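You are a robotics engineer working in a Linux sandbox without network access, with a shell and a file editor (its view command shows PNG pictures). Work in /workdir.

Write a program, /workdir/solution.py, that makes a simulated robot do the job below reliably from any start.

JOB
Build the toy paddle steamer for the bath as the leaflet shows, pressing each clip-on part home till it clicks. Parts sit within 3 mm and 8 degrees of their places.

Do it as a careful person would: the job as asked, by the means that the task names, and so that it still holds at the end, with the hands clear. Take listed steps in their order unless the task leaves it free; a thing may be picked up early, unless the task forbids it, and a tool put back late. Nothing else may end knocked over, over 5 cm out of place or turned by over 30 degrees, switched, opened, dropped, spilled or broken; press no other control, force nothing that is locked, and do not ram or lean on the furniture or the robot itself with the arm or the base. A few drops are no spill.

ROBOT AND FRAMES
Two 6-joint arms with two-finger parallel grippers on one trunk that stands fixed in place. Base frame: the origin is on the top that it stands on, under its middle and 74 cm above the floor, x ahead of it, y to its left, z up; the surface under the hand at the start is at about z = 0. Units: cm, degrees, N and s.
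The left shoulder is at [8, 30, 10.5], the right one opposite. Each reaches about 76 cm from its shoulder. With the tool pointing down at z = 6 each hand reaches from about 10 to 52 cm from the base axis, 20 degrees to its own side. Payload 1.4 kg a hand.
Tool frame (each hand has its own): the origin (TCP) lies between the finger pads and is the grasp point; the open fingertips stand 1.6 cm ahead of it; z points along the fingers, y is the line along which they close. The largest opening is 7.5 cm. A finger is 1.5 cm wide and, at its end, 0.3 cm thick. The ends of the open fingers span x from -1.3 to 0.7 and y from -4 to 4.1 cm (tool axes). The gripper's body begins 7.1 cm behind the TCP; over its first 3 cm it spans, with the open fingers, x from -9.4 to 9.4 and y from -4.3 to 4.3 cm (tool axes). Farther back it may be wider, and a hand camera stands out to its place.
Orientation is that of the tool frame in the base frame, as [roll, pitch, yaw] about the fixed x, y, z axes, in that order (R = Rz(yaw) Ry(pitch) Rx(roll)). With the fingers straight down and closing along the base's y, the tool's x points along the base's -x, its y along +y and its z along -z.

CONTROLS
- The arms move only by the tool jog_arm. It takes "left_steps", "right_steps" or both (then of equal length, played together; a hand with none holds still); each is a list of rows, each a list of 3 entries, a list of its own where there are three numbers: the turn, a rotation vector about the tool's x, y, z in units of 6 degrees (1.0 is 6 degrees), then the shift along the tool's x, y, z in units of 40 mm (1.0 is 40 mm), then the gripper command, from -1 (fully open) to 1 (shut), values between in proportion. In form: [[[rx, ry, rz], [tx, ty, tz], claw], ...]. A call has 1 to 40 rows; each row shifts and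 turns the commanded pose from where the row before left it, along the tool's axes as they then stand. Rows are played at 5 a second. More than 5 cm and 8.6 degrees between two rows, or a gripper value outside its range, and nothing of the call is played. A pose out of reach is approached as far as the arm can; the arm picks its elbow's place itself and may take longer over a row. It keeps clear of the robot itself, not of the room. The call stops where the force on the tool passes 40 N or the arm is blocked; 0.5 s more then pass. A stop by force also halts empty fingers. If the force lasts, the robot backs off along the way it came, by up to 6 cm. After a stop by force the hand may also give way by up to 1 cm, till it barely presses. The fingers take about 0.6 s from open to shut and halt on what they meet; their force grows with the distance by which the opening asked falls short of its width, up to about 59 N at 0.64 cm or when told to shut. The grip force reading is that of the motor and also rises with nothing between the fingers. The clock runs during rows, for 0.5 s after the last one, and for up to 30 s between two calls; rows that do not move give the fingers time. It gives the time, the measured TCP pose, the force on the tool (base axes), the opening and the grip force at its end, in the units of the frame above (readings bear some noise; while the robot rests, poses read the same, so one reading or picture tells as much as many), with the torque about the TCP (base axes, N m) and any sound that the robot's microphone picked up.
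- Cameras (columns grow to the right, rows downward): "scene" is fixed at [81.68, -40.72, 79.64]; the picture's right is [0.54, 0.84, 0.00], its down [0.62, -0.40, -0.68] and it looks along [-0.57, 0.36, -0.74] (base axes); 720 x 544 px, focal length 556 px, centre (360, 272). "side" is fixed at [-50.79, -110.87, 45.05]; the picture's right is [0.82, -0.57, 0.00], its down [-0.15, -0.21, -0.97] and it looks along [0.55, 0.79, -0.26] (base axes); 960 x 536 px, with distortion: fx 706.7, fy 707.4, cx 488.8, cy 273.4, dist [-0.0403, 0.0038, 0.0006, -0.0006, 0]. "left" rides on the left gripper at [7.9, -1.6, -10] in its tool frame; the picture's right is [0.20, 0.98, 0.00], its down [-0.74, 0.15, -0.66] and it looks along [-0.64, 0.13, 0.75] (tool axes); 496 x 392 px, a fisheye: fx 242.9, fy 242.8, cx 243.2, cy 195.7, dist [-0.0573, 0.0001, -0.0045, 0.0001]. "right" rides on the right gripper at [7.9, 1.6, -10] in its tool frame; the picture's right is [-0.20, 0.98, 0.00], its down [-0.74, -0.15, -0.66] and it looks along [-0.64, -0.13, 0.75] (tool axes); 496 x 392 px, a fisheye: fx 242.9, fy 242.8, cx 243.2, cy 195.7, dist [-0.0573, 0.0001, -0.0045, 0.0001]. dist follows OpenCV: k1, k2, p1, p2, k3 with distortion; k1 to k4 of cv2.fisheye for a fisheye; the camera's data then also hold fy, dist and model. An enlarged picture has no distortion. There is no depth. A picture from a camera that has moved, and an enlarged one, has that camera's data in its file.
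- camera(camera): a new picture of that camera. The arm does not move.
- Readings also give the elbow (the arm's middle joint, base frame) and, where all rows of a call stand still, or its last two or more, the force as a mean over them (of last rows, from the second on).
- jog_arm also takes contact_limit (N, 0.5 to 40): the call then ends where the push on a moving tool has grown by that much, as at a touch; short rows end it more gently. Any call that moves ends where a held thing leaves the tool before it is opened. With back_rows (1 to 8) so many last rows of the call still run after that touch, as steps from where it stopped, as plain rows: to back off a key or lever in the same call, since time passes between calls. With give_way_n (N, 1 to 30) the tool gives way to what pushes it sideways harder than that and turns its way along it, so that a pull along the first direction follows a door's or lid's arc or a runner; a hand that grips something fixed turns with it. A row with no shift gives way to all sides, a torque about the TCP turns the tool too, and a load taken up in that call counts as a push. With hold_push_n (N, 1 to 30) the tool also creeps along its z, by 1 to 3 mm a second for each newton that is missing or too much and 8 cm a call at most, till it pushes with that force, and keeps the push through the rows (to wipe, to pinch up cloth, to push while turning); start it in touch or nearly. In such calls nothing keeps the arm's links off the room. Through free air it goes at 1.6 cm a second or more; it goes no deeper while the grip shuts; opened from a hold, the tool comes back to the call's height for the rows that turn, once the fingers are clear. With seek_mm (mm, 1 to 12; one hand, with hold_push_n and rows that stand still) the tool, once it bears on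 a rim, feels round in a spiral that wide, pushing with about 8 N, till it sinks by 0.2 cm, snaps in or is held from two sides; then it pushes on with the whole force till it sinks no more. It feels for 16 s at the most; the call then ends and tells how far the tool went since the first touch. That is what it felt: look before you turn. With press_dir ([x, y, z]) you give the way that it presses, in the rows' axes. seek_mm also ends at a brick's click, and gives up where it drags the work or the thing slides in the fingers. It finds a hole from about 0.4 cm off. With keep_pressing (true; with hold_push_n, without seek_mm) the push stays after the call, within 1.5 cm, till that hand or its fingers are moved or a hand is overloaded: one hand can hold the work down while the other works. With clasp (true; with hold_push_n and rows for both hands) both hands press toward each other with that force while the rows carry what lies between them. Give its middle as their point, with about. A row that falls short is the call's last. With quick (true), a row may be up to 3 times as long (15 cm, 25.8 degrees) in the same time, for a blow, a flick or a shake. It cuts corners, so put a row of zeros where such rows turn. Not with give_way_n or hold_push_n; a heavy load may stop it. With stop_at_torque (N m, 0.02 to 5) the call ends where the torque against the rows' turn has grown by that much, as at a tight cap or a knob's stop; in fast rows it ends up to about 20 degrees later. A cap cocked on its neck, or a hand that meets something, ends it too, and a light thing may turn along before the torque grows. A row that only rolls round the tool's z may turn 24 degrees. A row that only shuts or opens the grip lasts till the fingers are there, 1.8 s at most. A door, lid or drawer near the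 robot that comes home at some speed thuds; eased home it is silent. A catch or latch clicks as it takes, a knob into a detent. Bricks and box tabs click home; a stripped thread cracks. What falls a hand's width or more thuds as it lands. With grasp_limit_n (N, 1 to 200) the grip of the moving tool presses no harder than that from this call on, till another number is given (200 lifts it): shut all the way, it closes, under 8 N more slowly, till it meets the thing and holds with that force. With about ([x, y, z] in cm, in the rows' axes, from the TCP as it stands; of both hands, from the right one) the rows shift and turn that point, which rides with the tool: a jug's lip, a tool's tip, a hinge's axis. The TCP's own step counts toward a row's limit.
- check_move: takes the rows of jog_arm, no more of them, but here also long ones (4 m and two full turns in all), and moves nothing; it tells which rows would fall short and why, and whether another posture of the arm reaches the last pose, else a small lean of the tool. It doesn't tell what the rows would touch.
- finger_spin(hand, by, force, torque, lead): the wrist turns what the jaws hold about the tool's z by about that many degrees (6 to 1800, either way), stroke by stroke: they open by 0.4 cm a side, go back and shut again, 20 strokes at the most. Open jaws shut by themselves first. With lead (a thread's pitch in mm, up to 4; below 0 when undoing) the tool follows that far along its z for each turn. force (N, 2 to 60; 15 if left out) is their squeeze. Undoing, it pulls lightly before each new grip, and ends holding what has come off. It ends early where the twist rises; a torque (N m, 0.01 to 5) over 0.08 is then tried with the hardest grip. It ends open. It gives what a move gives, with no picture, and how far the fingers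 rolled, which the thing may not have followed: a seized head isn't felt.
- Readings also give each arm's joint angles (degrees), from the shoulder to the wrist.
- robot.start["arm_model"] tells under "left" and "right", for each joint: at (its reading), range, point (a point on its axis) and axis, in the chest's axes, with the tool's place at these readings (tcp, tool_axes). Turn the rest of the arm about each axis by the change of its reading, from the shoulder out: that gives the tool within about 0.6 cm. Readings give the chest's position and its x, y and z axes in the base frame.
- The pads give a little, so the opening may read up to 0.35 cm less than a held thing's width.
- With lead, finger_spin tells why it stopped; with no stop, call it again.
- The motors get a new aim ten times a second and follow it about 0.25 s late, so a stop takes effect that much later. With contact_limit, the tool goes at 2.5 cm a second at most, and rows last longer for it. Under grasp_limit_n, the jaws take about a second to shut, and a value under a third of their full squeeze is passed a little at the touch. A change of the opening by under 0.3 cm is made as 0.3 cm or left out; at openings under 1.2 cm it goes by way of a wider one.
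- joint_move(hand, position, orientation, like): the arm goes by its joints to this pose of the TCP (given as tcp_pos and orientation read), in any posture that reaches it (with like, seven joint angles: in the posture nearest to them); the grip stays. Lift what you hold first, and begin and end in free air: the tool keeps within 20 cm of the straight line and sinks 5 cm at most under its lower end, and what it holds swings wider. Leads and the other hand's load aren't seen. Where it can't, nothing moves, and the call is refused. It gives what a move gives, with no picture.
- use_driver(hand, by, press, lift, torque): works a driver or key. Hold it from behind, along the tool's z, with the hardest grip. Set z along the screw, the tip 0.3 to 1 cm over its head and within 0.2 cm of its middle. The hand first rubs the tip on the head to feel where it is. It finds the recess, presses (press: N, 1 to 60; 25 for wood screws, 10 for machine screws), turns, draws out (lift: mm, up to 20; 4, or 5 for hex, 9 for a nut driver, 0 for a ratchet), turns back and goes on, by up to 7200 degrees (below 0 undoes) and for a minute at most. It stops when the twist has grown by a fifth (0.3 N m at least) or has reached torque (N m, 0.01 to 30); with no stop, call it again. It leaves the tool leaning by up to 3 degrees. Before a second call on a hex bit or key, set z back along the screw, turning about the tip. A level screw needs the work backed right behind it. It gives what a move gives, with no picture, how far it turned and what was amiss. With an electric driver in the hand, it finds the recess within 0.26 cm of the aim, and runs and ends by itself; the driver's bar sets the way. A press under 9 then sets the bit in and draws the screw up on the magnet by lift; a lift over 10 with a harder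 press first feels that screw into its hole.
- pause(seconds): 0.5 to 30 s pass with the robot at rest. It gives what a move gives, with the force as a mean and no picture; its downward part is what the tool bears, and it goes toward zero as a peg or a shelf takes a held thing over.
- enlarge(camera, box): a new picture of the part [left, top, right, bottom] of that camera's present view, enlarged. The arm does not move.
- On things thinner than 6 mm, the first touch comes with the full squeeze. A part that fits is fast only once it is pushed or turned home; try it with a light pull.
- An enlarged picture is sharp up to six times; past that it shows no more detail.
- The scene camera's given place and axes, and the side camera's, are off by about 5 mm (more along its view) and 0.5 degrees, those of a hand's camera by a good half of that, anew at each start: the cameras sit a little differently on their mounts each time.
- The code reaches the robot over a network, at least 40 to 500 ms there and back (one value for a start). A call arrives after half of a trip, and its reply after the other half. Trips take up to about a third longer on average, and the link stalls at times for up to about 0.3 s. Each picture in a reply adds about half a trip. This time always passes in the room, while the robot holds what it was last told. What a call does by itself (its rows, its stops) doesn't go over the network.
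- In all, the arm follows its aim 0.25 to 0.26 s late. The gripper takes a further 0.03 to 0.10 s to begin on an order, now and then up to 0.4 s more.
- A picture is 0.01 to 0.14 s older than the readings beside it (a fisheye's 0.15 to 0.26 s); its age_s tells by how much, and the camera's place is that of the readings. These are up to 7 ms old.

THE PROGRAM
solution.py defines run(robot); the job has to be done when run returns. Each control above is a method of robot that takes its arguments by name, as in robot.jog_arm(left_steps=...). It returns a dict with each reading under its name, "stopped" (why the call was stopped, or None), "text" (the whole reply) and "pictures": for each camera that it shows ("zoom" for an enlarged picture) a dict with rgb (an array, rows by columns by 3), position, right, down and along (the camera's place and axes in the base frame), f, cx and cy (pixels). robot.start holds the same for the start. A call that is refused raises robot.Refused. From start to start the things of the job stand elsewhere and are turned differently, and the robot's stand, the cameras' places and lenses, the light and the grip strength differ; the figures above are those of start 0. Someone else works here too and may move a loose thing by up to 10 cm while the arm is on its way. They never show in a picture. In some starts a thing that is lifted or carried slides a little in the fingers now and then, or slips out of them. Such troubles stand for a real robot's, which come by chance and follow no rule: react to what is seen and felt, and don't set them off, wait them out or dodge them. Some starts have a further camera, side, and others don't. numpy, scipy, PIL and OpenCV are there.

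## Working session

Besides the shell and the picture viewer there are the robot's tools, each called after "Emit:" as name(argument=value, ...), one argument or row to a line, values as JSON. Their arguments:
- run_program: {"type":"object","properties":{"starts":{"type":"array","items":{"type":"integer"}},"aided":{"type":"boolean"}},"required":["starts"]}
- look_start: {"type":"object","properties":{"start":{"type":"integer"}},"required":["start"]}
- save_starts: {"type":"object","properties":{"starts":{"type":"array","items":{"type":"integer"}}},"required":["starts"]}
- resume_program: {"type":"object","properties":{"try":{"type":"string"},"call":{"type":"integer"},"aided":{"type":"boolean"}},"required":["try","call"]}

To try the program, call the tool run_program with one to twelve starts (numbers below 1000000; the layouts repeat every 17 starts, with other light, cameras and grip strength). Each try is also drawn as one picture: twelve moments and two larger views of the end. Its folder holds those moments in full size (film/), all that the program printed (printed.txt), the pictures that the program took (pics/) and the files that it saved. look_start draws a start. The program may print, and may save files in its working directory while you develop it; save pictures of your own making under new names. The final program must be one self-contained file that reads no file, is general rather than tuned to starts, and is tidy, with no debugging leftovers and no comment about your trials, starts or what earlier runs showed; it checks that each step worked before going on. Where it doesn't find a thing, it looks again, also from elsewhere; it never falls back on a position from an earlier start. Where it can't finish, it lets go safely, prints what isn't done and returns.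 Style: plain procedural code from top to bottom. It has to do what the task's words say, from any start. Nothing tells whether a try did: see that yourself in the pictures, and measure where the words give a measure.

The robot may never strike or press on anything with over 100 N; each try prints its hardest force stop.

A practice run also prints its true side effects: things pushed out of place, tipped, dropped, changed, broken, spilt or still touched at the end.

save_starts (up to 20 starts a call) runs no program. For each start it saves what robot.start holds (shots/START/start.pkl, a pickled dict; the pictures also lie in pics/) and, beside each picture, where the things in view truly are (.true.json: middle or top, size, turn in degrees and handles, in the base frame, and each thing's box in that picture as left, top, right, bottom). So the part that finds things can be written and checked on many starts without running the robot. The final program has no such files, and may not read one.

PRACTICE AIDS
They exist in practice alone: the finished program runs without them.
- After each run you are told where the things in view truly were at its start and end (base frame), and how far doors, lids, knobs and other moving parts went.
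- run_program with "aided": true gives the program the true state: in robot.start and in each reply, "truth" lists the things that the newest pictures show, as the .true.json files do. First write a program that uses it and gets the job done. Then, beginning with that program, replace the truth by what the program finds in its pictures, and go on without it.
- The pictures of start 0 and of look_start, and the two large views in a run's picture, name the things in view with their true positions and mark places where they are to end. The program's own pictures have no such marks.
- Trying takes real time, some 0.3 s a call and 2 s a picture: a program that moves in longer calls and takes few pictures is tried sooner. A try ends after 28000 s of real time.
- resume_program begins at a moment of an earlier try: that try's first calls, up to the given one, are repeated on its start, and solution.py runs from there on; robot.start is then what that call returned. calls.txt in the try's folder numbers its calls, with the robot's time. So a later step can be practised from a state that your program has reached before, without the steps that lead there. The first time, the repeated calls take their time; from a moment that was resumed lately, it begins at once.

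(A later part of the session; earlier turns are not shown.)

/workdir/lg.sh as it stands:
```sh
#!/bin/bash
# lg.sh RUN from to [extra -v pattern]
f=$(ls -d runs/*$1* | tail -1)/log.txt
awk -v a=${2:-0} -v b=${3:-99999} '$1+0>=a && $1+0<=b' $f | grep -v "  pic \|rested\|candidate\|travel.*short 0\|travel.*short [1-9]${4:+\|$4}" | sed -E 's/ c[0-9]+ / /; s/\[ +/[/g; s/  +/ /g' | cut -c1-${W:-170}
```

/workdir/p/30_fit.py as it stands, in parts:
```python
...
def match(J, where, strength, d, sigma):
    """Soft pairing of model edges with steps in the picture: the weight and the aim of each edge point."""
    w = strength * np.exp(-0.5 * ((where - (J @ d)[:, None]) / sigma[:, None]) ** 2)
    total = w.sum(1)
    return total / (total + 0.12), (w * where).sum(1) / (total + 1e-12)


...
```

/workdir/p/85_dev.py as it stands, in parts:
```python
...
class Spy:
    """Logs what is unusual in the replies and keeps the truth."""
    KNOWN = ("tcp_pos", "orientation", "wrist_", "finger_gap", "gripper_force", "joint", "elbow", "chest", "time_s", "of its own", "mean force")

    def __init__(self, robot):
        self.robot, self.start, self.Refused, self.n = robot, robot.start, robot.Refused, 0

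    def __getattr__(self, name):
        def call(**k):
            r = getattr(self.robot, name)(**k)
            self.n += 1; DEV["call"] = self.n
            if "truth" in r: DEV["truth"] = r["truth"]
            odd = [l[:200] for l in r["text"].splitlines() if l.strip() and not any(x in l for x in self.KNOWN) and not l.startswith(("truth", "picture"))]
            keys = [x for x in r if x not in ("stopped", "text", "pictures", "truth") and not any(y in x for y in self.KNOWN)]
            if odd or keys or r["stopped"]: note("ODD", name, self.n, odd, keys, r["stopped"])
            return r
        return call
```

```bash
cd /workdir; grep -h ODD runs/025_start10/log.txt | cut -c1-260 | head -40
```

```text
 138.2 #92 c27 ODD jog_arm 92 ['stopped in row 2 (right hand): the held thing left the tool; the commanded pose is now the measured one'] ['stopped in row 2 (right hand)'] stopped in row 2 (right hand): the held thing left the tool; the commanded pose is now t
 245.3 #162 c36 ODD jog_arm 162 ['stops so far: 1, the hardest at 66 N', 'stopped in row 7 (left hand): the force on the tool passed its limit at 66 N (the readings are from after the stop); the commanded pose is now the measured one'] ['stops so far', 'stoppe
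 249.0 #167 c37 ODD jog_arm 167 ['stops so far: 2, the hardest at 66 N', 'stopped in row 6 (left hand): the force on the tool passed its limit at 54 N (the readings are from after the stop); the commanded pose is now the measured one'] ['stops so far', 'stoppe
 254.8 #168 c37 ODD jog_arm 168 ['stops so far: 3, the hardest at 66 N', 'stopped in row 17 (left hand): the force on the tool passed its limit at 44 N (the readings are from after the stop); the commanded pose is now the measured one'] ['stops so far', 'stopp
 259.6 #169 c37 ODD jog_arm 169 ['stops so far: 3, the hardest at 66 N'] ['stops so far'] None
 260.7 #170 c37 ODD jog_arm 170 ['stops so far: 3, the hardest at 66 N'] ['stops so far'] None
 263.2 #171 c37 ODD jog_arm 171 ['stops so far: 3, the hardest at 66 N'] ['stops so far'] None
 264.7 #173 c41 ODD jog_arm 173 ['stops so far: 3, the hardest at 66 N'] ['stops so far'] None
 270.5 #178 c41 ODD jog_arm 178 ['stops so far: 3, the hardest at 66 N'] ['stops so far'] None
 275.6 #180 c48 ODD jog_arm 180 ['stops so far: 3, the hardest at 66 N'] ['stops so far'] None
 285.0 #185 c49 ODD jog_arm 185 ['stops so far: 3, the hardest at 66 N'] ['stops so far'] None
 290.1 #187 c49 ODD jog_arm 187 ['stops so far: 3, the hardest at 66 N'] ['stops so far'] None
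 293.6 #189 c49 ODD jog_arm 189 ['stops so far: 3, the hardest at 66 N'] ['stops so far'] None
 296.0 #190 c49 ODD jog_arm 190 ['stops so far: 3, the hardest at 66 N'] ['stops so far'] None
 297.0 #191 c49 ODD jog_arm 191 ['stops so far: 3, the hardest at 66 N'] ['stops so far'] None
 298.3 #192 c49 ODD jog_arm 192 ['stops so far: 3, the hardest at 66 N'] ['stops so far'] None
 299.3 #193 c49 ODD jog_arm 193 ['stops so far: 3, the hardest at 66 N'] ['stops so far'] None
 300.5 #194 c49 ODD jog_arm 194 ['stops so far: 3, the hardest at 66 N'] ['stops so far'] None
 301.9 #195 c49 ODD jog_arm 195 ['stops so far: 3, the hardest at 66 N'] ['stops so far'] None
 303.1 #196 c49 ODD jog_arm 196 ['stops so far: 3, the hardest at 66 N'] ['stops so far'] None
 304.3 #198 c50 ODD jog_arm 198 ['stops so far: 3, the hardest at 66 N'] ['stops so far'] None
 308.9 #201 c50 ODD jog_arm 201 ['stops so far: 3, the hardest at 66 N'] ['stops so far'] None
 312.8 #202 c50 ODD jog_arm 202 ['stops so far: 3, the hardest at 66 N'] ['stops so far'] None
 314.2 #203 c50 ODD jog_arm 203 ['stops so far: 3, the hardest at 66 N'] ['stops so far'] None
 315.3 #204 c50 ODD jog_arm 204 ['stops so far: 3, the hardest at 66 N'] ['stops so far'] None
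 316.4 #205 c50 ODD jog_arm 205 ['stops so far: 3, the hardest at 66 N'] ['stops so far'] None
 317.4 #206 c50 ODD jog_arm 206 ['stops so far: 3, the hardest at 66 N'] ['stops so far'] None
 318.4 #207 c50 ODD jog_arm 207 ['stops so far: 3, the hardest at 66 N'] ['stops so far'] None
 319.5 #208 c50 ODD jog_arm 208 ['stops so far: 3, the hardest at 66 N'] ['stops so far'] None
 320.5 #209 c50 ODD jog_arm 209 ['stops so far: 3, the hardest at 66 N'] ['stops so far'] None
 321.5 #210 c50 ODD jog_arm 210 ['stops so far: 3, the hardest at 66 N'] ['stops so far'] None
 324.4 #211 c50 ODD jog_arm 211 ['stops so far: 3, the hardest at 66 N'] ['stops so far'] None
 325.9 #213 c51 ODD jog_arm 213 ['stops so far: 3, the hardest at 66 N'] ['stops so far'] None
 333.1 #214 c51 ODD jog_arm 214 ['stops so far: 3, the hardest at 66 N'] ['stops so far'] None
 341.0 #217 c51 ODD jog_arm 217 ['stops so far: 3, the hardest at 66 N'] ['stops so far'] None
 345.1 #219 c51 ODD jog_arm 219 ['stops so far: 3, the hardest at 66 N'] ['stops so far'] None
 348.4 #221 c51 ODD jog_arm 221 ['stops so far: 3, the hardest at 66 N'] ['stops so far'] None
 350.7 #222 c51 ODD jog_arm 222 ['stops so far: 3, the hardest at 66 N'] ['stops so far'] None
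 351.9 #223 c51 ODD jog_arm 223 ['stops so far: 3, the hardest at 66 N'] ['stops so far'] None
 353.1 #224 c51 ODD jog_arm 224 ['stops so far: 3, the hardest at 66 N'] ['stops so far'] None
```

```bash
cd /workdir && cat > sm.py <<'E'
# sm.py RUN [starts]: one line per step
import sys,glob,re
for d in sorted(glob.glob('/workdir/runs/%s_start*'%sys.argv[1]),key=lambda d:int(d.split('start')[1])):
    if sys.argv[2:] and d.split('start')[1] not in sys.argv[2:]: continue
    print('==',d.split('/')[-1]);cur=None;out=[]
    for l in open(d+'/log.txt'):
        m=re.match(r'\s*([\d.]+) #(\d+) c\d+ (.*)',l)
        if not m: continue
        t,n,x=float(m[1]),int(m[2]),m[3].strip()
        if x.startswith('STEP'): cur=['%d %s:'%(t,x.split()[2])];out.append(cur)
        if cur is None: continue
        if x.startswith('plan '): w=x.split();cur.append(('P' if w[1] in cur[0] else 'p'+w[1][:4])+'%.0f'%float(w[9])+('' if ' end 0 ' in x else 's'))
        elif x.startswith('MISS'): cur.append('m')
        elif x.startswith('SEEK'): cur.append('S')
        elif x.startswith('LOST'): cur.append('LOST-'+x.split()[1][:4])
        elif x.startswith('BLOCKED'): cur.append('BLK')
        elif x.startswith('NO PLAN'): cur.append('NP')
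        elif x.startswith('PUT BACK'): cur.append('PB')
        elif x.startswith('closed'): cur.append('g' if abs(float(x.split()[2])-float(x.split()[4]))<.35 else 'G!')
        elif x.startswith('IS ON'): cur.append('on?')
        elif x.startswith('press plan'): cur.append('PRESS')
        elif x.startswith('RESULT'): cur.append('OK' if 'True' in x else 'FAIL')
        elif x.startswith('Traceback'): cur.append('CRASH')
        elif x.startswith('ODD'):
            if 'click' in x: cur.append('CLICK')
            if 'thud' in x: cur.append('THUD')
            if not x.endswith('None'): cur.append('STOP@%d'%t)
    for c in out:
        c=' '.join(c);print('  ',c[:190])
E
python sm.py 025 10 9
```

```text
== 025_start9
   119 motor: P2 g on? OK
   180 ballast: P4 g m on? OK
   243 shaft: P3 g on? OK
   297 deck: P3 g on? OK PRESS on?
   390 mast: P2 g on? OK PRESS on?
   464 lantern: P7s g P4 g on? OK PRESS on?
   603 barrel: P4 LOST-barr P4 g m S m S m S m S m S on? P2 g on? OK PRESS on?
   983 knob: P11s g STOP@1041 LOST-knob P13s P13s P13s P13s NP P13s P13s P13s P13s NP NP FAIL
   1121 cabin: P2 g on? P2 g on? P2 g on? P2 g on? P2 g on? OK PRESS on?
   1402 guard: P5 P10s P11s P10s g P11s P6s g PB P11s P6s g P11s P2 g on? OK PRESS on?
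   1644 guard: P10s g P5s g P2 g on? OK PRESS on?
   1821 wheelhouse: P2 g m S m S m S m S m S m PB P2 g m S m S m S m S m S m PB STOP@2231 P2 g on? NP NP NP FAIL
   2349 funnel: P5s P6s P6s P6s g P6s P3 g on? LOST-funn P6s P6s g P6s P3 g on? LOST-funn P6s g LOST-funn P4 g on? LOST-funn FAIL
   3037 funnel: FAIL
   3214 ring: P5 P5 P5 STOP@3241 STOP@3250 STOP@3254 G! NP P4 g m STOP@3373 S m S on? P5 BLK P5 P3 BLK P4 FAIL
   3490 ring: P3 G! P3 P3 g on? LOST-ring NP NP P4 g m S m STOP@3759 S on? LOST-ring P4 THUD P4 g on? LOST-ring FAIL
   3846 roof:
   3846 basket: P5 g on? LOST-bask NP P6s g P3 g on? LOST-bask FAIL
   4486 flag: P4 P4 g on? LOST-flag P15s P15s g STOP@4649 P8s STOP@4656 LOST-flag FAIL
== 025_start10
   116 motor: pfunn6s STOP@138 g P3 g on? OK
   222 ballast: P5s g PB STOP@245 STOP@249 STOP@254 P5s P7s g P3 g on? OK
   385 shaft: P2 g on? OK
   435 deck: P2 g on? OK PRESS on?
   517 mast: P2 g on? P2 g on? OK PRESS on?
   650 lantern: P7s g P4 g on? OK PRESS on?
   800 barrel: P4s g P2 g on? OK PRESS on?
   940 knob: P8 g on? OK PRESS on?
   1043 cabin: P2 g on? OK PRESS on?
   1126 guard: P9s P9s g P6s P9s g P2 P9s g on? OK PRESS on?
   1307 guard: P9 g on? OK PRESS on?
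   1404 wheelhouse: P3 g on? OK PRESS on?
   1484 funnel: P4 P4 g on? OK PRESS on?
   1573 funnel: P4 g on? OK PRESS on?
   1661 ring: P4 P4 g on? OK
   1716 ring: P4 STOP@1736 g on? OK
   1769 roof: P4 g on? OK PRESS on?
   1852 basket: P3 g m S m m m m m PB THUD LOST-bask NP NP NP FAIL
   2156 flag: P10s STOP@2156 NP P11s NP P12s P12s NP P13s P13s G! P13s P13s FAIL
```

```bash
cd /workdir && sed -i 's/"of its own", "mean force")/"of its own", "mean force", "stops so far")/' p/85_dev.py && cat runs/025_*/log.txt | grep ODD | sed -E 's/.*ODD [a-z_]+ [0-9]+ //; s/stops so far: [0-9]+, the hardest at [0-9]+ N//; s/-?[0-9.]+/N/g' | cut -c1-230 | sort | uniq -c | sort -rn | head -30; python sm.py 025 1 4 7
```

```text
   3469 [''] ['stops so far'] None
    180 [''] ['right hand out of reach, approached as far as the arm can', 'stops so far'] None
     56 ["right hand out of reach, approached as far as the arm can: row N (row N: the arm would meet the robot's body; short by N cm and N degrees)", ''] ['right hand out of reach, approached as far as the arm can', 'stops so far'] None
     43 [''] ['left hand out of reach, approached as far as the arm can', 'stops so far'] None
     36 ['the right tool went since the first touch: [N, N, N]'] ['the right tool went since the first touch'] None
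     36 ['the right tool went since the first touch: [N, N, N]', ''] ['the right tool went since the first touch', 'stops so far'] None
     22 ['heard: snap'] ['heard'] None
     20 ['', 'stopped in row N (right hand): the force on the tool passed its limit at N N (the readings are from after the stop); the commanded pose is now the measured one'] ['stops so far', 'stopped in row N (right hand)'] stopped in r
     14 [] ['right hand out of reach, approached as far as the arm can'] None
     12 ["left hand out of reach, approached as far as the arm can: row N (row N: the arm would meet the robot's body; short by N cm and N degrees)", ''] ['left hand out of reach, approached as far as the arm can', 'stops so far'] None
     11 ['the left tool went since the first touch: [N, N, N]', ''] ['the left tool went since the first touch', 'stops so far'] None
     10 ['right hand out of reach, approached as far as the arm can: row N (row N: the arm would meet the other arm; short by N cm and N degrees)', ''] ['right hand out of reach, approached as far as the arm can', 'stops so far'] None
      9 ['heard: snap', ''] ['heard', 'stops so far'] None
      8 ['heard: thud', ''] ['heard', 'stops so far'] None
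      7 ['left hand out of reach, approached as far as the arm can: row N (row N: the arm would meet the other arm; short by N cm and N degrees)', ''] ['left hand out of reach, approached as far as the arm can', 'stops so far'] None
      7 ['', 'stopped in row N (left hand): the force on the tool passed its limit at N N (the readings are from after the stop); the commanded pose is now the measured one'] ['stops so far', 'stopped in row N (left hand)'] stopped in row
      6 ['the left tool went since the first touch: [N, N, N]'] ['the left tool went since the first touch'] None
      5 ["right hand out of reach, approached as far as the arm can: row N (row N: the arm can't take that pose from this posture; short by N cm and N degrees)", ''] ['right hand out of reach, approached as far as the arm can', 'stops so 
      4 ['the right tool went since the first touch: [N, N, N]', '', 'stopped in row N (right hand): it sank and bears again, or is held from two sides; the commanded pose is now the measured one'] ['the right tool went since the first to
      3 ['the right forearm leant on something, up to N N'] ['the right forearm leant on something, up to N N'] None
      2 ['the left tool went since the first touch: [N, N, N]', '', 'stopped in row N (left hand): it sank and bears again, or is held from two sides; the commanded pose is now the measured one'] ['the left tool went since the first touch
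      2 ['stopped in row N (right hand): the held thing left the tool; the commanded pose is now the measured one'] ['stopped in row N (right hand)'] stopped in row N (right hand): the held thing left the tool; the commanded pose is now t
      2 ['heard: pop', ''] ['heard', 'stops so far'] None
      2 ['', 'stopped in row N (left hand): the held thing left the tool; the commanded pose is now the measured one'] ['stops so far', 'stopped in row N (left hand)'] stopped in row N (left hand): the held thing left the tool; the comman
      2 ['', 'stopped in row N (left hand): the arm was blocked; the commanded pose is now the measured one'] ['stops so far', 'stopped in row N (left hand)'] stopped in row N (left hand): the arm was blocked; the commanded pose is now th
      2 ["right hand out of reach, approached as far as the arm can: row N (row N: the arm would meet the robot's body; short by N cm and N degrees)"] ['right hand out of reach, approached as far as the arm can'] None
      1 ['the right forearm leant on something, up to N N', ''] ['the right forearm leant on something, up to N N', 'stops so far'] None
      1 ['stopped in row N (left hand): the held thing left the tool; the commanded pose is now the measured one'] ['stopped in row N (left hand)'] stopped in row N (left hand): the held thing left the tool; the commanded pose is now the 
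      1 ['left hand out of reach, approached as far as the arm can: row N (row N: the arm would meet the other arm; short by N cm and N degrees)', 'the right forearm leant on something, up to N N', ''] ['left hand out of reach, approached
      1 ['heard: thud, thud, thud', '', 'stopped in row N (right hand): the force on the tool passed its limit at N N (the readings are from after the stop); the commanded pose is now the measured one'] ['heard', 'stops so far', 'stopped 
== 025_start1
   126 motor: P3 g on? P2 g m S m on? OK
   293 ballast: P6s NP NP P5 g m S m on? OK
   442 shaft: P3 g on? P2 g on? OK
   570 deck: P3 g m on? OK PRESS on?
   661 mast: P2 P2 g on? OK PRESS on?
   750 lantern: P7s g P4 g on? OK PRESS on?
   888 barrel: P4 g on? P2 g on? OK PRESS on?
   1042 knob: P7 g on? OK PRESS on?
   1152 cabin: P2 g on? P2 g on? P2 g on? OK PRESS on?
   1334 guard: P6s P7s g P3 P7s g on? OK PRESS on?
   1477 guard: P6s g P2 g on? OK PRESS on?
   1599 wheelhouse: P2 BLK P2 BLK P4 STOP@1653 g m S m S m S m S m on? P2 g m S m S m S m S m S m PB P2 g m S m S m S m S m S m PB STOP@2296 P2 g on? LOST-whee FAIL
   2723 funnel: P8 P3 g on? LOST-funn P8 P6s BLK P8 P6s LOST-funn P8 P6s BLK P8 P6s LOST-funn P8 P6s P8 LOST-funn P7s BLK FAIL
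   2961 funnel: P9s LOST-funn P7s g P4 P4 P4 P4 BLK P5 STOP@3119 G! P6 g m STOP@3185 S on? FAIL
   3214 ring: P5 P6 LOST-ring P4 P6 g on? LOST-ring P6 P6 LOST-ring BLK P6 g on? LOST-ring FAIL
   3807 ring: FAIL
   4137 roof:
   4137 basket: P5s STOP@4144 P5s LOST-bask P5s g P3 g on? LOST-bask FAIL
   4555 flag: P4 BLK P5 LOST-flag P15s P15s g P9 BLK P10s STOP@4730 STOP@4732 BLK P11 BLK P11s P11s BLK P13s P13s BLK FAIL
== 025_start4
   106 motor: pfunn6s g P2 g on? OK
   199 ballast: P8s g P3 g on? OK
   289 shaft: P3 g on? P2 g on? OK
   393 deck: P3 g m on? OK PRESS on?
   483 mast: P2 g m on? OK PRESS on?
   560 lantern: P4 g on? OK PRESS on?
   645 barrel: P4s P5s g P2 g on? OK PRESS on?
   777 knob: P11s g P8 g m on? P2 g on? P3 g m on? P2 g on? OK PRESS on?
   1079 cabin: P2 g PB P2 g on? OK PRESS on?
   1186 guard: P6s P7s g P3 P7s g on? OK PRESS on?
   1327 guard: P6s P9s g P6s g P2 g on? OK PRESS on?
   1477 wheelhouse: P2 g m S m S m S m S m S m PB STOP@1689 P2 g m S m S m S m S m S m PB THUD STOP@1884 LOST-whee P5s g P2 g m S m S m S m S m S m PB P2 g m S m S m S m S m S m PB THUD LOST-wh
   2537 funnel: P4 P4 g m STOP@2604 S m S m S m S m S m PB THUD LOST-funn P4 P4 g m S on? LOST-funn P5 P4 g m S m S m S m S m S m PB P5 P2 BLK P5 P2 G! P5 P3 P5 P3 P5 P3 FAIL
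   3252 funnel: P4 P3 BLK P4 P3 STOP@3276 STOP@3283 STOP@3289 G! LOST-funn P4 P2 g on? LOST-funn P4 g m THUD on? LOST-funn P7s g P3 g m S m STOP@3683 S on? LOST-funn P5s STOP@3739 P5s FAIL
   3756 ring: P4 P5 LOST-ring P5 P5 g on? P4 P5 THUD STOP@3857 LOST-ring P5 BLK P4 BLK P5 g on? LOST-ring FAIL
   4206 ring: FAIL
   4375 roof:
   4375 basket: P5s g P3 BLK P3 BLK P4 BLK P4 STOP@4500 STOP@4506 STOP@4509 G! STOP@4517 P5 STOP@4518 STOP@4521 STOP@4524 STOP@4526 STOP@4528 G! P7 g on? LOST-bask FAIL
   4811 flag: P16s P16s BLK P16s P16s G! NP P16s P16s STOP@4939 STOP@4943 G! P17s P17s g P10s NP P10s FAIL
== 025_start7
   115 motor: P2 g on? OK
   162 ballast: P8s g P6s P3 P7s g NP NP P3 P6s FAIL
   315 shaft: P2 g on? OK
   367 deck: P3 g m on? OK PRESS on?
   457 mast: P2 g STOP@475 LOST-mast P7s LOST-mast P4 LOST-mast FAIL
   1585 lantern: P4 g on? OK PRESS on?
   1666 barrel: P3 g on? OK PRESS on?
   1746 knob: P9s g on? P2 g on? OK PRESS on?
   1878 cabin: P2 g on? P2 g on? P2 g on? P2 g on? P2 g on? P2 g on? P2 g on? OK PRESS on?
   2181 guard: P3 P7 g on? OK PRESS on? LOST-guar
   2248 guard: P6 g on? OK PRESS on?
   2660 wheelhouse: P2 g m S m S m S m S m S m PB P2 g m S m S m S m S m S m PB P2 g m S m S m S m S m S m PB P2 BLK P2 BLK P2 BLK P2 BLK P2 g m S m S m S m S m S m PB LOST-whee FAIL
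   3728 funnel: P4 P8 g m on? LOST-funn STOP@3854 P8 g on? LOST-funn P6s P4 g m on? LOST-funn P7s P4 g m S STOP@4214 m S m S m S STOP@4333 m S m PB P7s P3 g THUD on? LOST-funn NP NP NP FAIL
   4526 funnel: NP NP NP FAIL
   4560 ring: P5 P5 STOP@4585 g STOP@4588 LOST-ring P5 P5 g m PB P5 P5 g m STOP@4724 S on? LOST-ring P5 g on? LOST-ring NP NP NP LOST-ring FAIL
   5071 ring: NP NP NP LOST-ring FAIL
   5353 roof:
   5353 basket:
   5353 flag:
```

```bash
cd /workdir && python - <<'E'
import glob,re
for d in sorted(glob.glob('runs/025_*')):
    L=[l.rstrip() for l in open(d+'/log.txt')];step=None;mode=''
    print(d)
    for i,l in enumerate(L):
        if ' STEP ' in l: step=l.split()[-1];mode='hand'
        if 'press plan' in l: mode='tip'
        if 'heard: snap' in l or 'heard: pop' in l:
            prev=[x for x in L[max(i-6,0):i] if ' press ' in x or ' down ' in x];nxt=[x for x in L[i+1:i+3] if 'ODD' not in x]
            f=lambda x: re.sub(r'\s+',' ',re.sub(r'^.* c\d+ ','',x))[:60]
            print('  ',l.split()[0],step,mode,'snap' if 'snap' in l else 'POP','|',f(prev[-1]) if prev else '','|',f(nxt[0]) if nxt else '')
E
sed -i "s/if 'click' in x: cur.append('CLICK')/if 'snap' in x: cur.append('SNAP')\n            if 'pop' in x and 'heard: pop' in x: cur.append('POP')\n            if 'out of reach' in x: cur.append('oor')/" sm.py; grep -h "snap" runs/025_start10/log.txt | head -1 | cut -c1-200
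```

```text
runs/025_start1
   713.8 mast hand snap |  press 10 [-0.13 -0.01 -0.16] [0.1 0. 6.4] |  press 14 [-0.21 0.01 -0.31] [-0.3 -0.3 9. ]
   848.1 lantern hand snap |  press 10 [ 0.05 0.07 -0.43] [-1.8 -0.6 11.1] |  press 14 [ 0.06 0.2 -0.6 ] [ 1.6 0.8 16. ]
   1138.0 knob tip snap |  press 8 [-0.18 -0.15 -0.19] [-1.7 -0.3 6.2] |  press 14 [-0.44 -0.36 -0.46] [ 1.3 1.5 14.9]
   1324.5 cabin tip snap |  press 14 [-0.17 -0.15 -0.21] [ 1.8 1.3 16.2] |  press 20 [-0.16 -0.15 -0.36] [-1.6 -1.9 19.5]
   1436.3 guard hand snap |  press 14 [-0.05 -0.12 -0.44] [-4.3 -2. 9.7] | locate right reach 0.17 support 0.66 n 287 [-0.02 -0.03 0.06
   1566.3 guard hand snap |  press 10 [-0.1 -0.02 -0.19] [-0.3 0.1 10.3] |  press 14 [-0.08 0.02 -0.33] [-2.5 -2. 10.7]
runs/025_start10
   640.9 mast tip snap |  press 14 [-0.02 -0.03 -0.16] [-3.4 0.8 12.8] |  press 20 [-0.27 -0.04 -0.31] [ 0.9 0.5 20.6]
   758.7 lantern hand snap |  press 10 [-0.04 0.23 -0.39] [-0.1 -1.2 10.9] |  press 14 [-0.25 0.28 -0.59] [-0.2 -0.7 17. ]
   1034.2 knob tip snap |  press 14 [-0.19 -0.06 -0.29] [-2.3 -1.5 12.5] |  press 20 [-0.23 -0.19 -0.57] [-1.9 -0.9 15. ]
   1116.5 cabin tip snap |  press 8 [-0.18 -0.03 -0.17] [ 1.8 0.1 12. ] |  press 14 [-0.12 -0.12 -0.28] [ 2.4 -0.1 17.4]
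   1297.9 guard tip snap |  press 14 [-0.04 -0.03 -0.26] [ 2.4 0.3 15.8] |  press 20 [-0.05 -0.18 -0.43] [ 2. 0.6 19.7]
   1395.3 guard tip snap |  press 14 [-0.13 -0.07 -0.22] [-3.5 -1. 13.7] |  press 20 [-0.36 -0.11 -0.43] [-3.6 -2. 16.7]
   1475.5 wheelhouse tip snap |  press 14 [-0.01 -0.02 -0.18] [-2.7 -0.7 13.2] |  press 20 [-0.02 -0.09 -0.32] [ 0.9 -0.8 20. ]
   1533.2 funnel hand snap |  press 10 [ 0. 0.17 -0.4 ] [-1.6 -2.2 11.9] |  press 14 [-0.09 0.23 -0.59] [-0.6 0.5 16.2]
   1843.3 roof tip snap |  press 14 [-0.01 -0.07 -0.15] [ 1.6 0.2 14.1] |  press 20 [ 0.02 -0.08 -0.33] [-3.1 -0.4 14.4]
runs/025_start4
   552.0 mast tip snap |  press 14 [-0.21 0.03 -0.19] [-0.4 -1.1 13.5] |  press 20 [-0.39 -0.11 -0.36] [ 1.4 0. 20.5]
   606.6 lantern hand snap |  press 6 [ 0.08 0.02 -0.23] [-2.2 1.7 7.6] |  press 10 [ 0.1 0.11 -0.43] [ 3.4 0.7 14.6]
   1067.8 knob tip snap |  press 14 [-0.25 -0.24 -0.3 ] [-3.1 -2.8 9.9] |  press 20 [-0.44 -0.35 -0.51] [-1.8 0.1 16. ]
   1178.1 cabin tip snap |  press 14 [-0.01 -0.06 -0.23] [-4.2 -1.9 9.5] |  press 20 [-0.04 -0.15 -0.45] [-2.1 0. 17.5]
   1288.7 guard hand snap |  press 10 [-0.04 0.07 -0.25] [-4.7 -2.2 4.9] |  press 14 [-0.03 -0.01 -0.4 ] [-5.4 -2.7 8.3]
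   1444.6 guard hand snap |  press 6 [-0.04 0.08 -0.18] [-1.3 -0.4 9.3] |  press 10 [-0.09 0.1 -0.32] [ 1.9 3.2 15.3]
   3856.5 ring hand POP |  press 14 [-0.38 0.25 -0.58] [-1.7 2.9 15.1] | locate right reach 0.22 support 0.18 n 288 [0.01 0.03 0.11] 
runs/025_start7
   1629.1 lantern hand snap |  press 6 [ 0.02 -0.01 -0.22] [0.4 1.2 7.4] |  press 10 [-0. 0.15 -0.48] [-3.9 -0.2 11.6]
   1868.0 knob tip snap |  press 14 [-0.1 0.14 -0.18] [-2.3 2. 14. ] |  press 20 [-0.34 0.29 -0.45] [-1. 1. 21.1]
   2171.5 cabin tip snap |  press 14 [ 0.01 -0.15 -0.31] [ 1.3 0. 13.9] |  press 20 [-0.08 -0.17 -0.5 ] [-1.5 0.9 18.3]
   2216.3 guard hand snap |  press 10 [-0.05 -0.26 -0.3 ] [ 3.8 1.2 10.7] |  press 14 [-0.16 -0.25 -0.49] [ 2.8 1.4 12.2]
   2626.9 guard hand snap |  press 10 [-0.24 0.04 -0.57] [ 0.1 -0.2 10.6] |  press 14 [-0.37 -0. -0.8 ] [ 3.4 2.1 14.6]
runs/025_start9
   454.4 mast tip snap |  press 14 [-0.12 0.08 -0.16] [-0.2 -0.3 16.8] |  press 20 [-0.4 -0.06 -0.32] [-1. -0.3 19. ]
   590.9 lantern tip snap |  press 14 [-0.18 0.33 -0.29] [ 2.6 -0.1 15.9] |  press 20 [-0.24 0.52 -0.61] [ 1.2 -1.5 19.7]
   1393.4 cabin tip snap |  press 14 [-0.06 -0.01 -0.2 ] [-3.5 -1.3 11.2] |  press 20 [-0.02 -0.04 -0.38] [-2.9 -1.6 17.6]
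   1607.0 guard hand snap |  press 14 [-0.16 -0.22 -0.39] [-1.6 -0.4 11.6] | locate right reach 0.18 support 0.65 n 200 [ 0.17 -0.4 -0.07
   1812.8 guard tip snap |  press 14 [-0.29 -0.04 -0.19] [ 0.1 1. 16. ] |  press 20 [-0.36 -0.05 -0.38] [-3.6 -1.5 17.7]
   2233.4 wheelhouse hand POP |  |  down 1.45 [-0.29 -0.01 1.31] [1. 2.9 0.4]
   2311.3 wheelhouse hand POP |  press 14 [-0.11 -0.03 -0.6 ] [-3.9 -0.8 7.2] | locate right reach 0.22 support 0.28 n 276 [ 0.11 -0.07 -0.0
 640.9 #431 c66 ODD jog_arm 431 ['heard: snap', 'stops so far: 3, the hardest at 66 N'] ['heard', 'stops so far'] None
```

View /workdir/runs/025_start10/film.png

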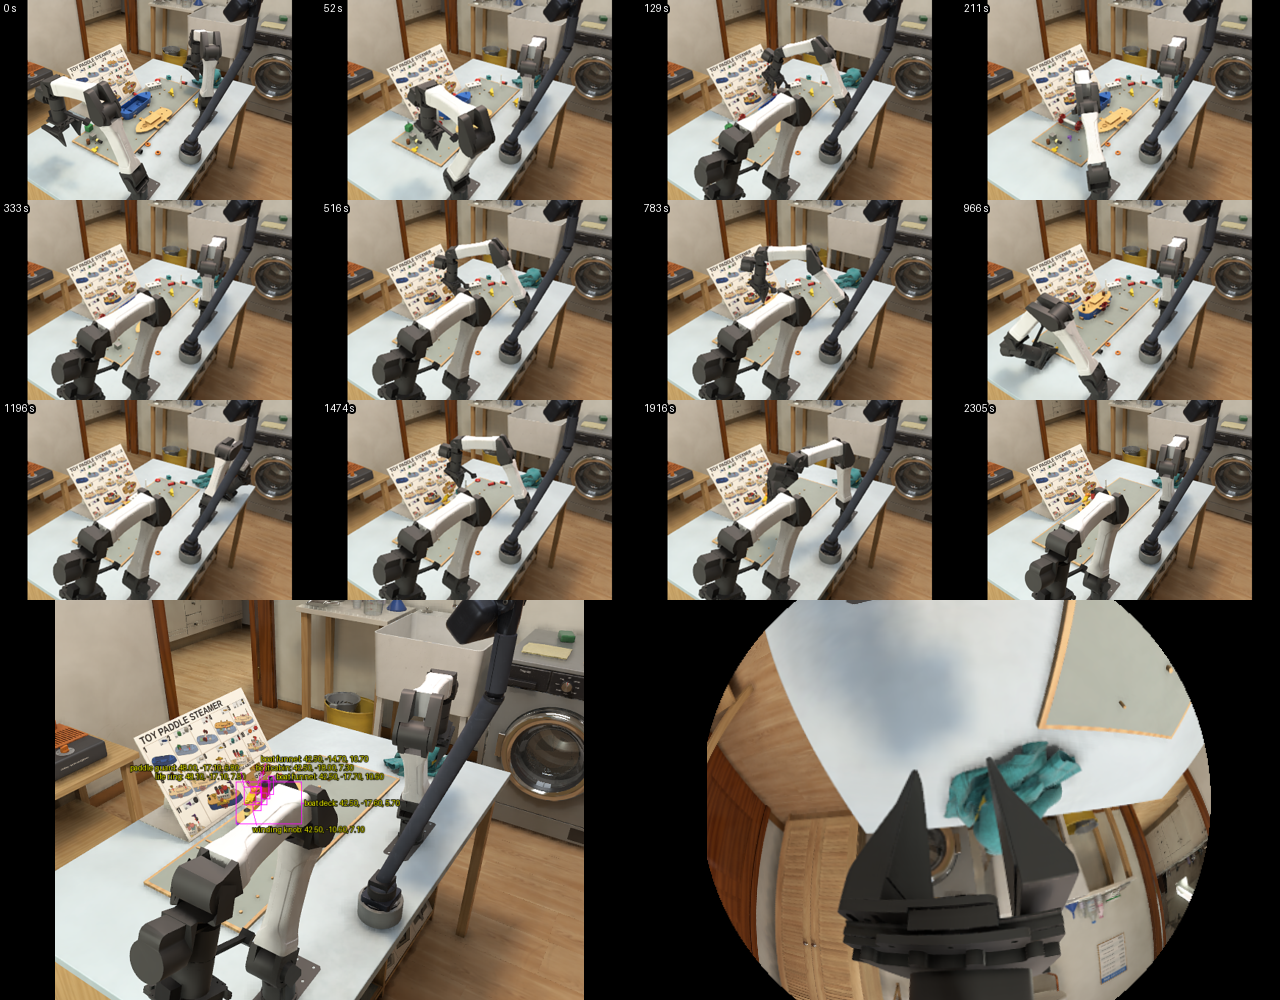

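```bash
cd /workdir && ./lg.sh 025_start9 1821 1900 "locate\|down \|suited\| off " | head -32;  ./lg.sh 025_start10 1404 1460 "locate\|down \|suited\| off " | head -18; awk '$1>=1840 && $1<=1900' runs/025_start9/log.txt | grep " pic " | awk '{printf "%s:%s ",$5,$6}'
```

```text
1821.9 #1134 refit guard support 0.84 n 502 [-0.22 -10.39 -0.27] [-0.29 0.1 -0.31]
1821.9 #1134 IS ON? guard 0.83 free 0.84 colour 0.92 [-0.27 -10.24 -0.29] [-0.02 0.09 -0.28]
1821.9 #1134 PRESS RESULT guard False
1821.9 #1134 saved w11.pkl call 1134
1821.9 #1134 STEP 11 wheelhouse
1821.9 #1134 plan wheelhouse take 0.80 (best 0.79) put 1.21 total 2.01 (seat best 1.17) h 1 g 2 165 0 end 0 1 [41.76 -11. 8.24] 1.00
1828.3 #1137 refit wheelhouse support 0.84 n 624 [-0.26 -0.06 -0.2 ] [-0.05 0.08 0.09]
1832.0 #1139 refit wheelhouse support 0.81 n 628 [0.1 -0. -0.19] [0.05 -0.18 -0.03]
1835.3 #1141 refit wheelhouse support 0.81 n 750 [-0.05 0.08 -0.15] [-0.01 0.05 -0. ]
1842.2 #1146 at grasp [0.02 -0.09 0.08] [-0.3 -0.3 2.5]
1845.0 #1148 closed gap 2.52 width 2.58 55.10 [-4.1 1.7 2.2]
1846.1 #1150 refit wheelhouse support 0.80 n 499 [0.48 0.77 -0.79] [-0.02 -0.03 0.09]
1851.0 #1152 settled cabin 0.57 n 308 [0.01 -1.02 -0.21] [-0.24 0.15 0.08]
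1851.0 #1153 refit wheelhouse support 0.82 n 501 [-0.04 -0.56 -0.59] [0.02 -0.02 -0.01]
1855.0 #1155 settled cabin 0.33 n 682 [-0.46 -0.3 0.73] [-0.02 0.04 0.11]
1855.0 #1155 align [-0.4 1.1 -0.31] [-0.62 0.07 0.21] [5.5 2.2 1.6] [-0.4 -0.1 -0.2 -0.96 0.03 -0.74]
1858.4 #1157 settled cabin 0.36 n 762 [0.28 -0.1 -0.33] [-0.03 0.04 0.06]
1858.4 #1157 align [0.39 -0.49 -0.35] [-0.07 -0.13 0.38] [2.4 1.4 8. ] [-0.29 0.42 -0.46 -0.86 -0.03 -0.86]
1861.8 #1159 settled cabin 0.34 n 753 [0.29 1.2 0.73] [-0.1 0.07 0. ]
1861.8 #1159 align [0.2 -0.09 -0.01] [-0.09 -0.08 0.33] [1.7 0.7 11.3] [-0.21 0.66 -0.36 -1.1 -0.13 -0.82]
1865.4 #1161 settled cabin 0.35 n 734 [-0.4 0.69 0.05] [-0.15 0.04 0.09]
1865.4 #1161 align [0.09 -0.29 0.07] [-0.02 0.02 0.05] [0. 1.8 10.2] [-0.24 0.86 -0.61 -0.87 -0.11 -0.8 ]
1867.4 #1163 settled cabin 0.36 n 721 [-0.18 1.11 0.15] [-0.15 0.05 0.07]
1867.4 #1163 touch [0.88 0.26 0.27] [0.03 -0. 1.02] entry 0.70 aim [0. 0. 0.] [1.1 2.4 14.5]
1867.4 #1163 MISS wheelhouse 1 bias [-0.2 0.03 0.19]
1869.4 #1165 refit wheelhouse support 0.80 n 499 [0.04 0.13 -0.39] [-0.01 -0.02 0.01]
1872.8 #1167 settled cabin 0.32 n 731 [-0.09 0.94 0.34] [-0.11 0.02 0.05]
1872.8 #1167 align [-0.16 0.13 0.19] [-0.01 0.01 -0.13] [2.6 3.2 9.3] [-0.28 0.76 -0.61 -0.86 -0.08 -0.71]
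1875.0 #1169 settled cabin 0.33 n 722 [-0.83 0.94 0.25] [-0.12 0.05 0.06]
1875.0 #1169 touch [0.08 0.46 0.12] [-0.21 0.05 1.05] entry 0.70 aim [-0.23 0.03 0.19] [2. 2.2 12.1]
1875.0 #1170 ODD jog_arm 1170 ['the right tool went since the first touch: [0.0, 0.07, -0.02]'] ['the right tool went since the first touch'] None
1892.9 #1170 SEEK [0.01 0.05 -0.03] [-4.6 -2.7 7.3] tool z [0.26 -0.02 -0.97]
1404.6 #891 refit guard support 0.81 n 505 [0.1 -0.67 0.08] [0.04 0.02 -0.03]
1404.6 #891 IS ON? guard 0.81 free 0.81 colour 0.97 [0.05 -0.65 0.06] [0.05 0.02 -0.02]
1404.6 #891 PRESS RESULT guard False
1404.6 #891 saved w11.pkl call 891
1404.6 #891 STEP 11 wheelhouse
1404.6 #891 plan wheelhouse take 1.51 (best 1.45) put 1.76 total 3.26 (seat best 1.10) h 1 g 2 160 2 end 0 1 [42.99 -20.23 8.24] 1.00
1404.6 #892 ODD jog_arm 892 ['stops so far: 3, the hardest at 66 N'] ['stops so far'] None
1411.4 #894 refit wheelhouse support 0.83 n 645 [-0.53 0.09 0.24] [0.61 0.14 -0.02]
1411.4 #895 ODD jog_arm 895 ['stops so far: 3, the hardest at 66 N'] ['stops so far'] None
1415.2 #896 refit wheelhouse support 0.76 n 749 [0.66 -0.06 0.02] [-0.1 -0.16 0.12]
1415.2 #897 ODD jog_arm 897 ['stops so far: 3, the hardest at 66 N'] ['stops so far'] None
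1418.7 #898 refit wheelhouse support 0.70 n 750 [0.12 -0.11 -0.04] [0.02 0.05 0.05]
1418.7 #899 ODD jog_arm 899 ['stops so far: 3, the hardest at 66 N'] ['stops so far'] None
1421.0 #900 ODD jog_arm 900 ['stops so far: 3, the hardest at 66 N'] ['stops so far'] None
1422.0 #901 ODD jog_arm 901 ['stops so far: 3, the hardest at 66 N'] ['stops so far'] None
1423.2 #902 ODD jog_arm 902 ['stops so far: 3, the hardest at 66 N'] ['stops so far'] None
1424.2 #903 ODD jog_arm 903 ['stops so far: 3, the hardest at 66 N'] ['stops so far'] None
1425.3 #903 at grasp [-0.01 0.01 -0.02] [5.6 -3.8 1.7]
391:refit_wheelhouse 392:locate 393:refit_wheelhouse 394:locate 395:locate 396:locate 397:locate 398:refit_wheelhouse 399:locate 400:refit_wheelhouse 401:locate 
```

```bash
cd /workdir; wc -l p/*.py; ls
```

```text
    95 p/00_head.py
   108 p/10_mesh.py
   160 p/20_shapes.py
    29 p/25_parts.py
   202 p/30_fit.py
   200 p/35_search.py
   148 p/40_arm.py
   163 p/45_room.py
   157 p/50_look.py
   257 p/55_survey.py
   192 p/60_grasp.py
   110 p/63_close.py
   366 p/65_hold.py
    92 p/80_job.py
    67 p/85_dev.py
    26 p/90_run.py
  2372 total
build.py
cmp.py
dev.py
e1.py
lg.sh
lint.py
p
pics
pics.py
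rep.py
runs
shapefit.py
shots
sm.py
solution.py
src
start0
t1.py
t10.py
t11.py
t12.py
t13.py
t14.py
t15.py
t16.py
t17.py
t18.py
t19.py
t2.py
t20.py
t21.py
t3.py
t4.py
t5.py
t6.py
t7.py
t8.py
t9.py
v
x
```

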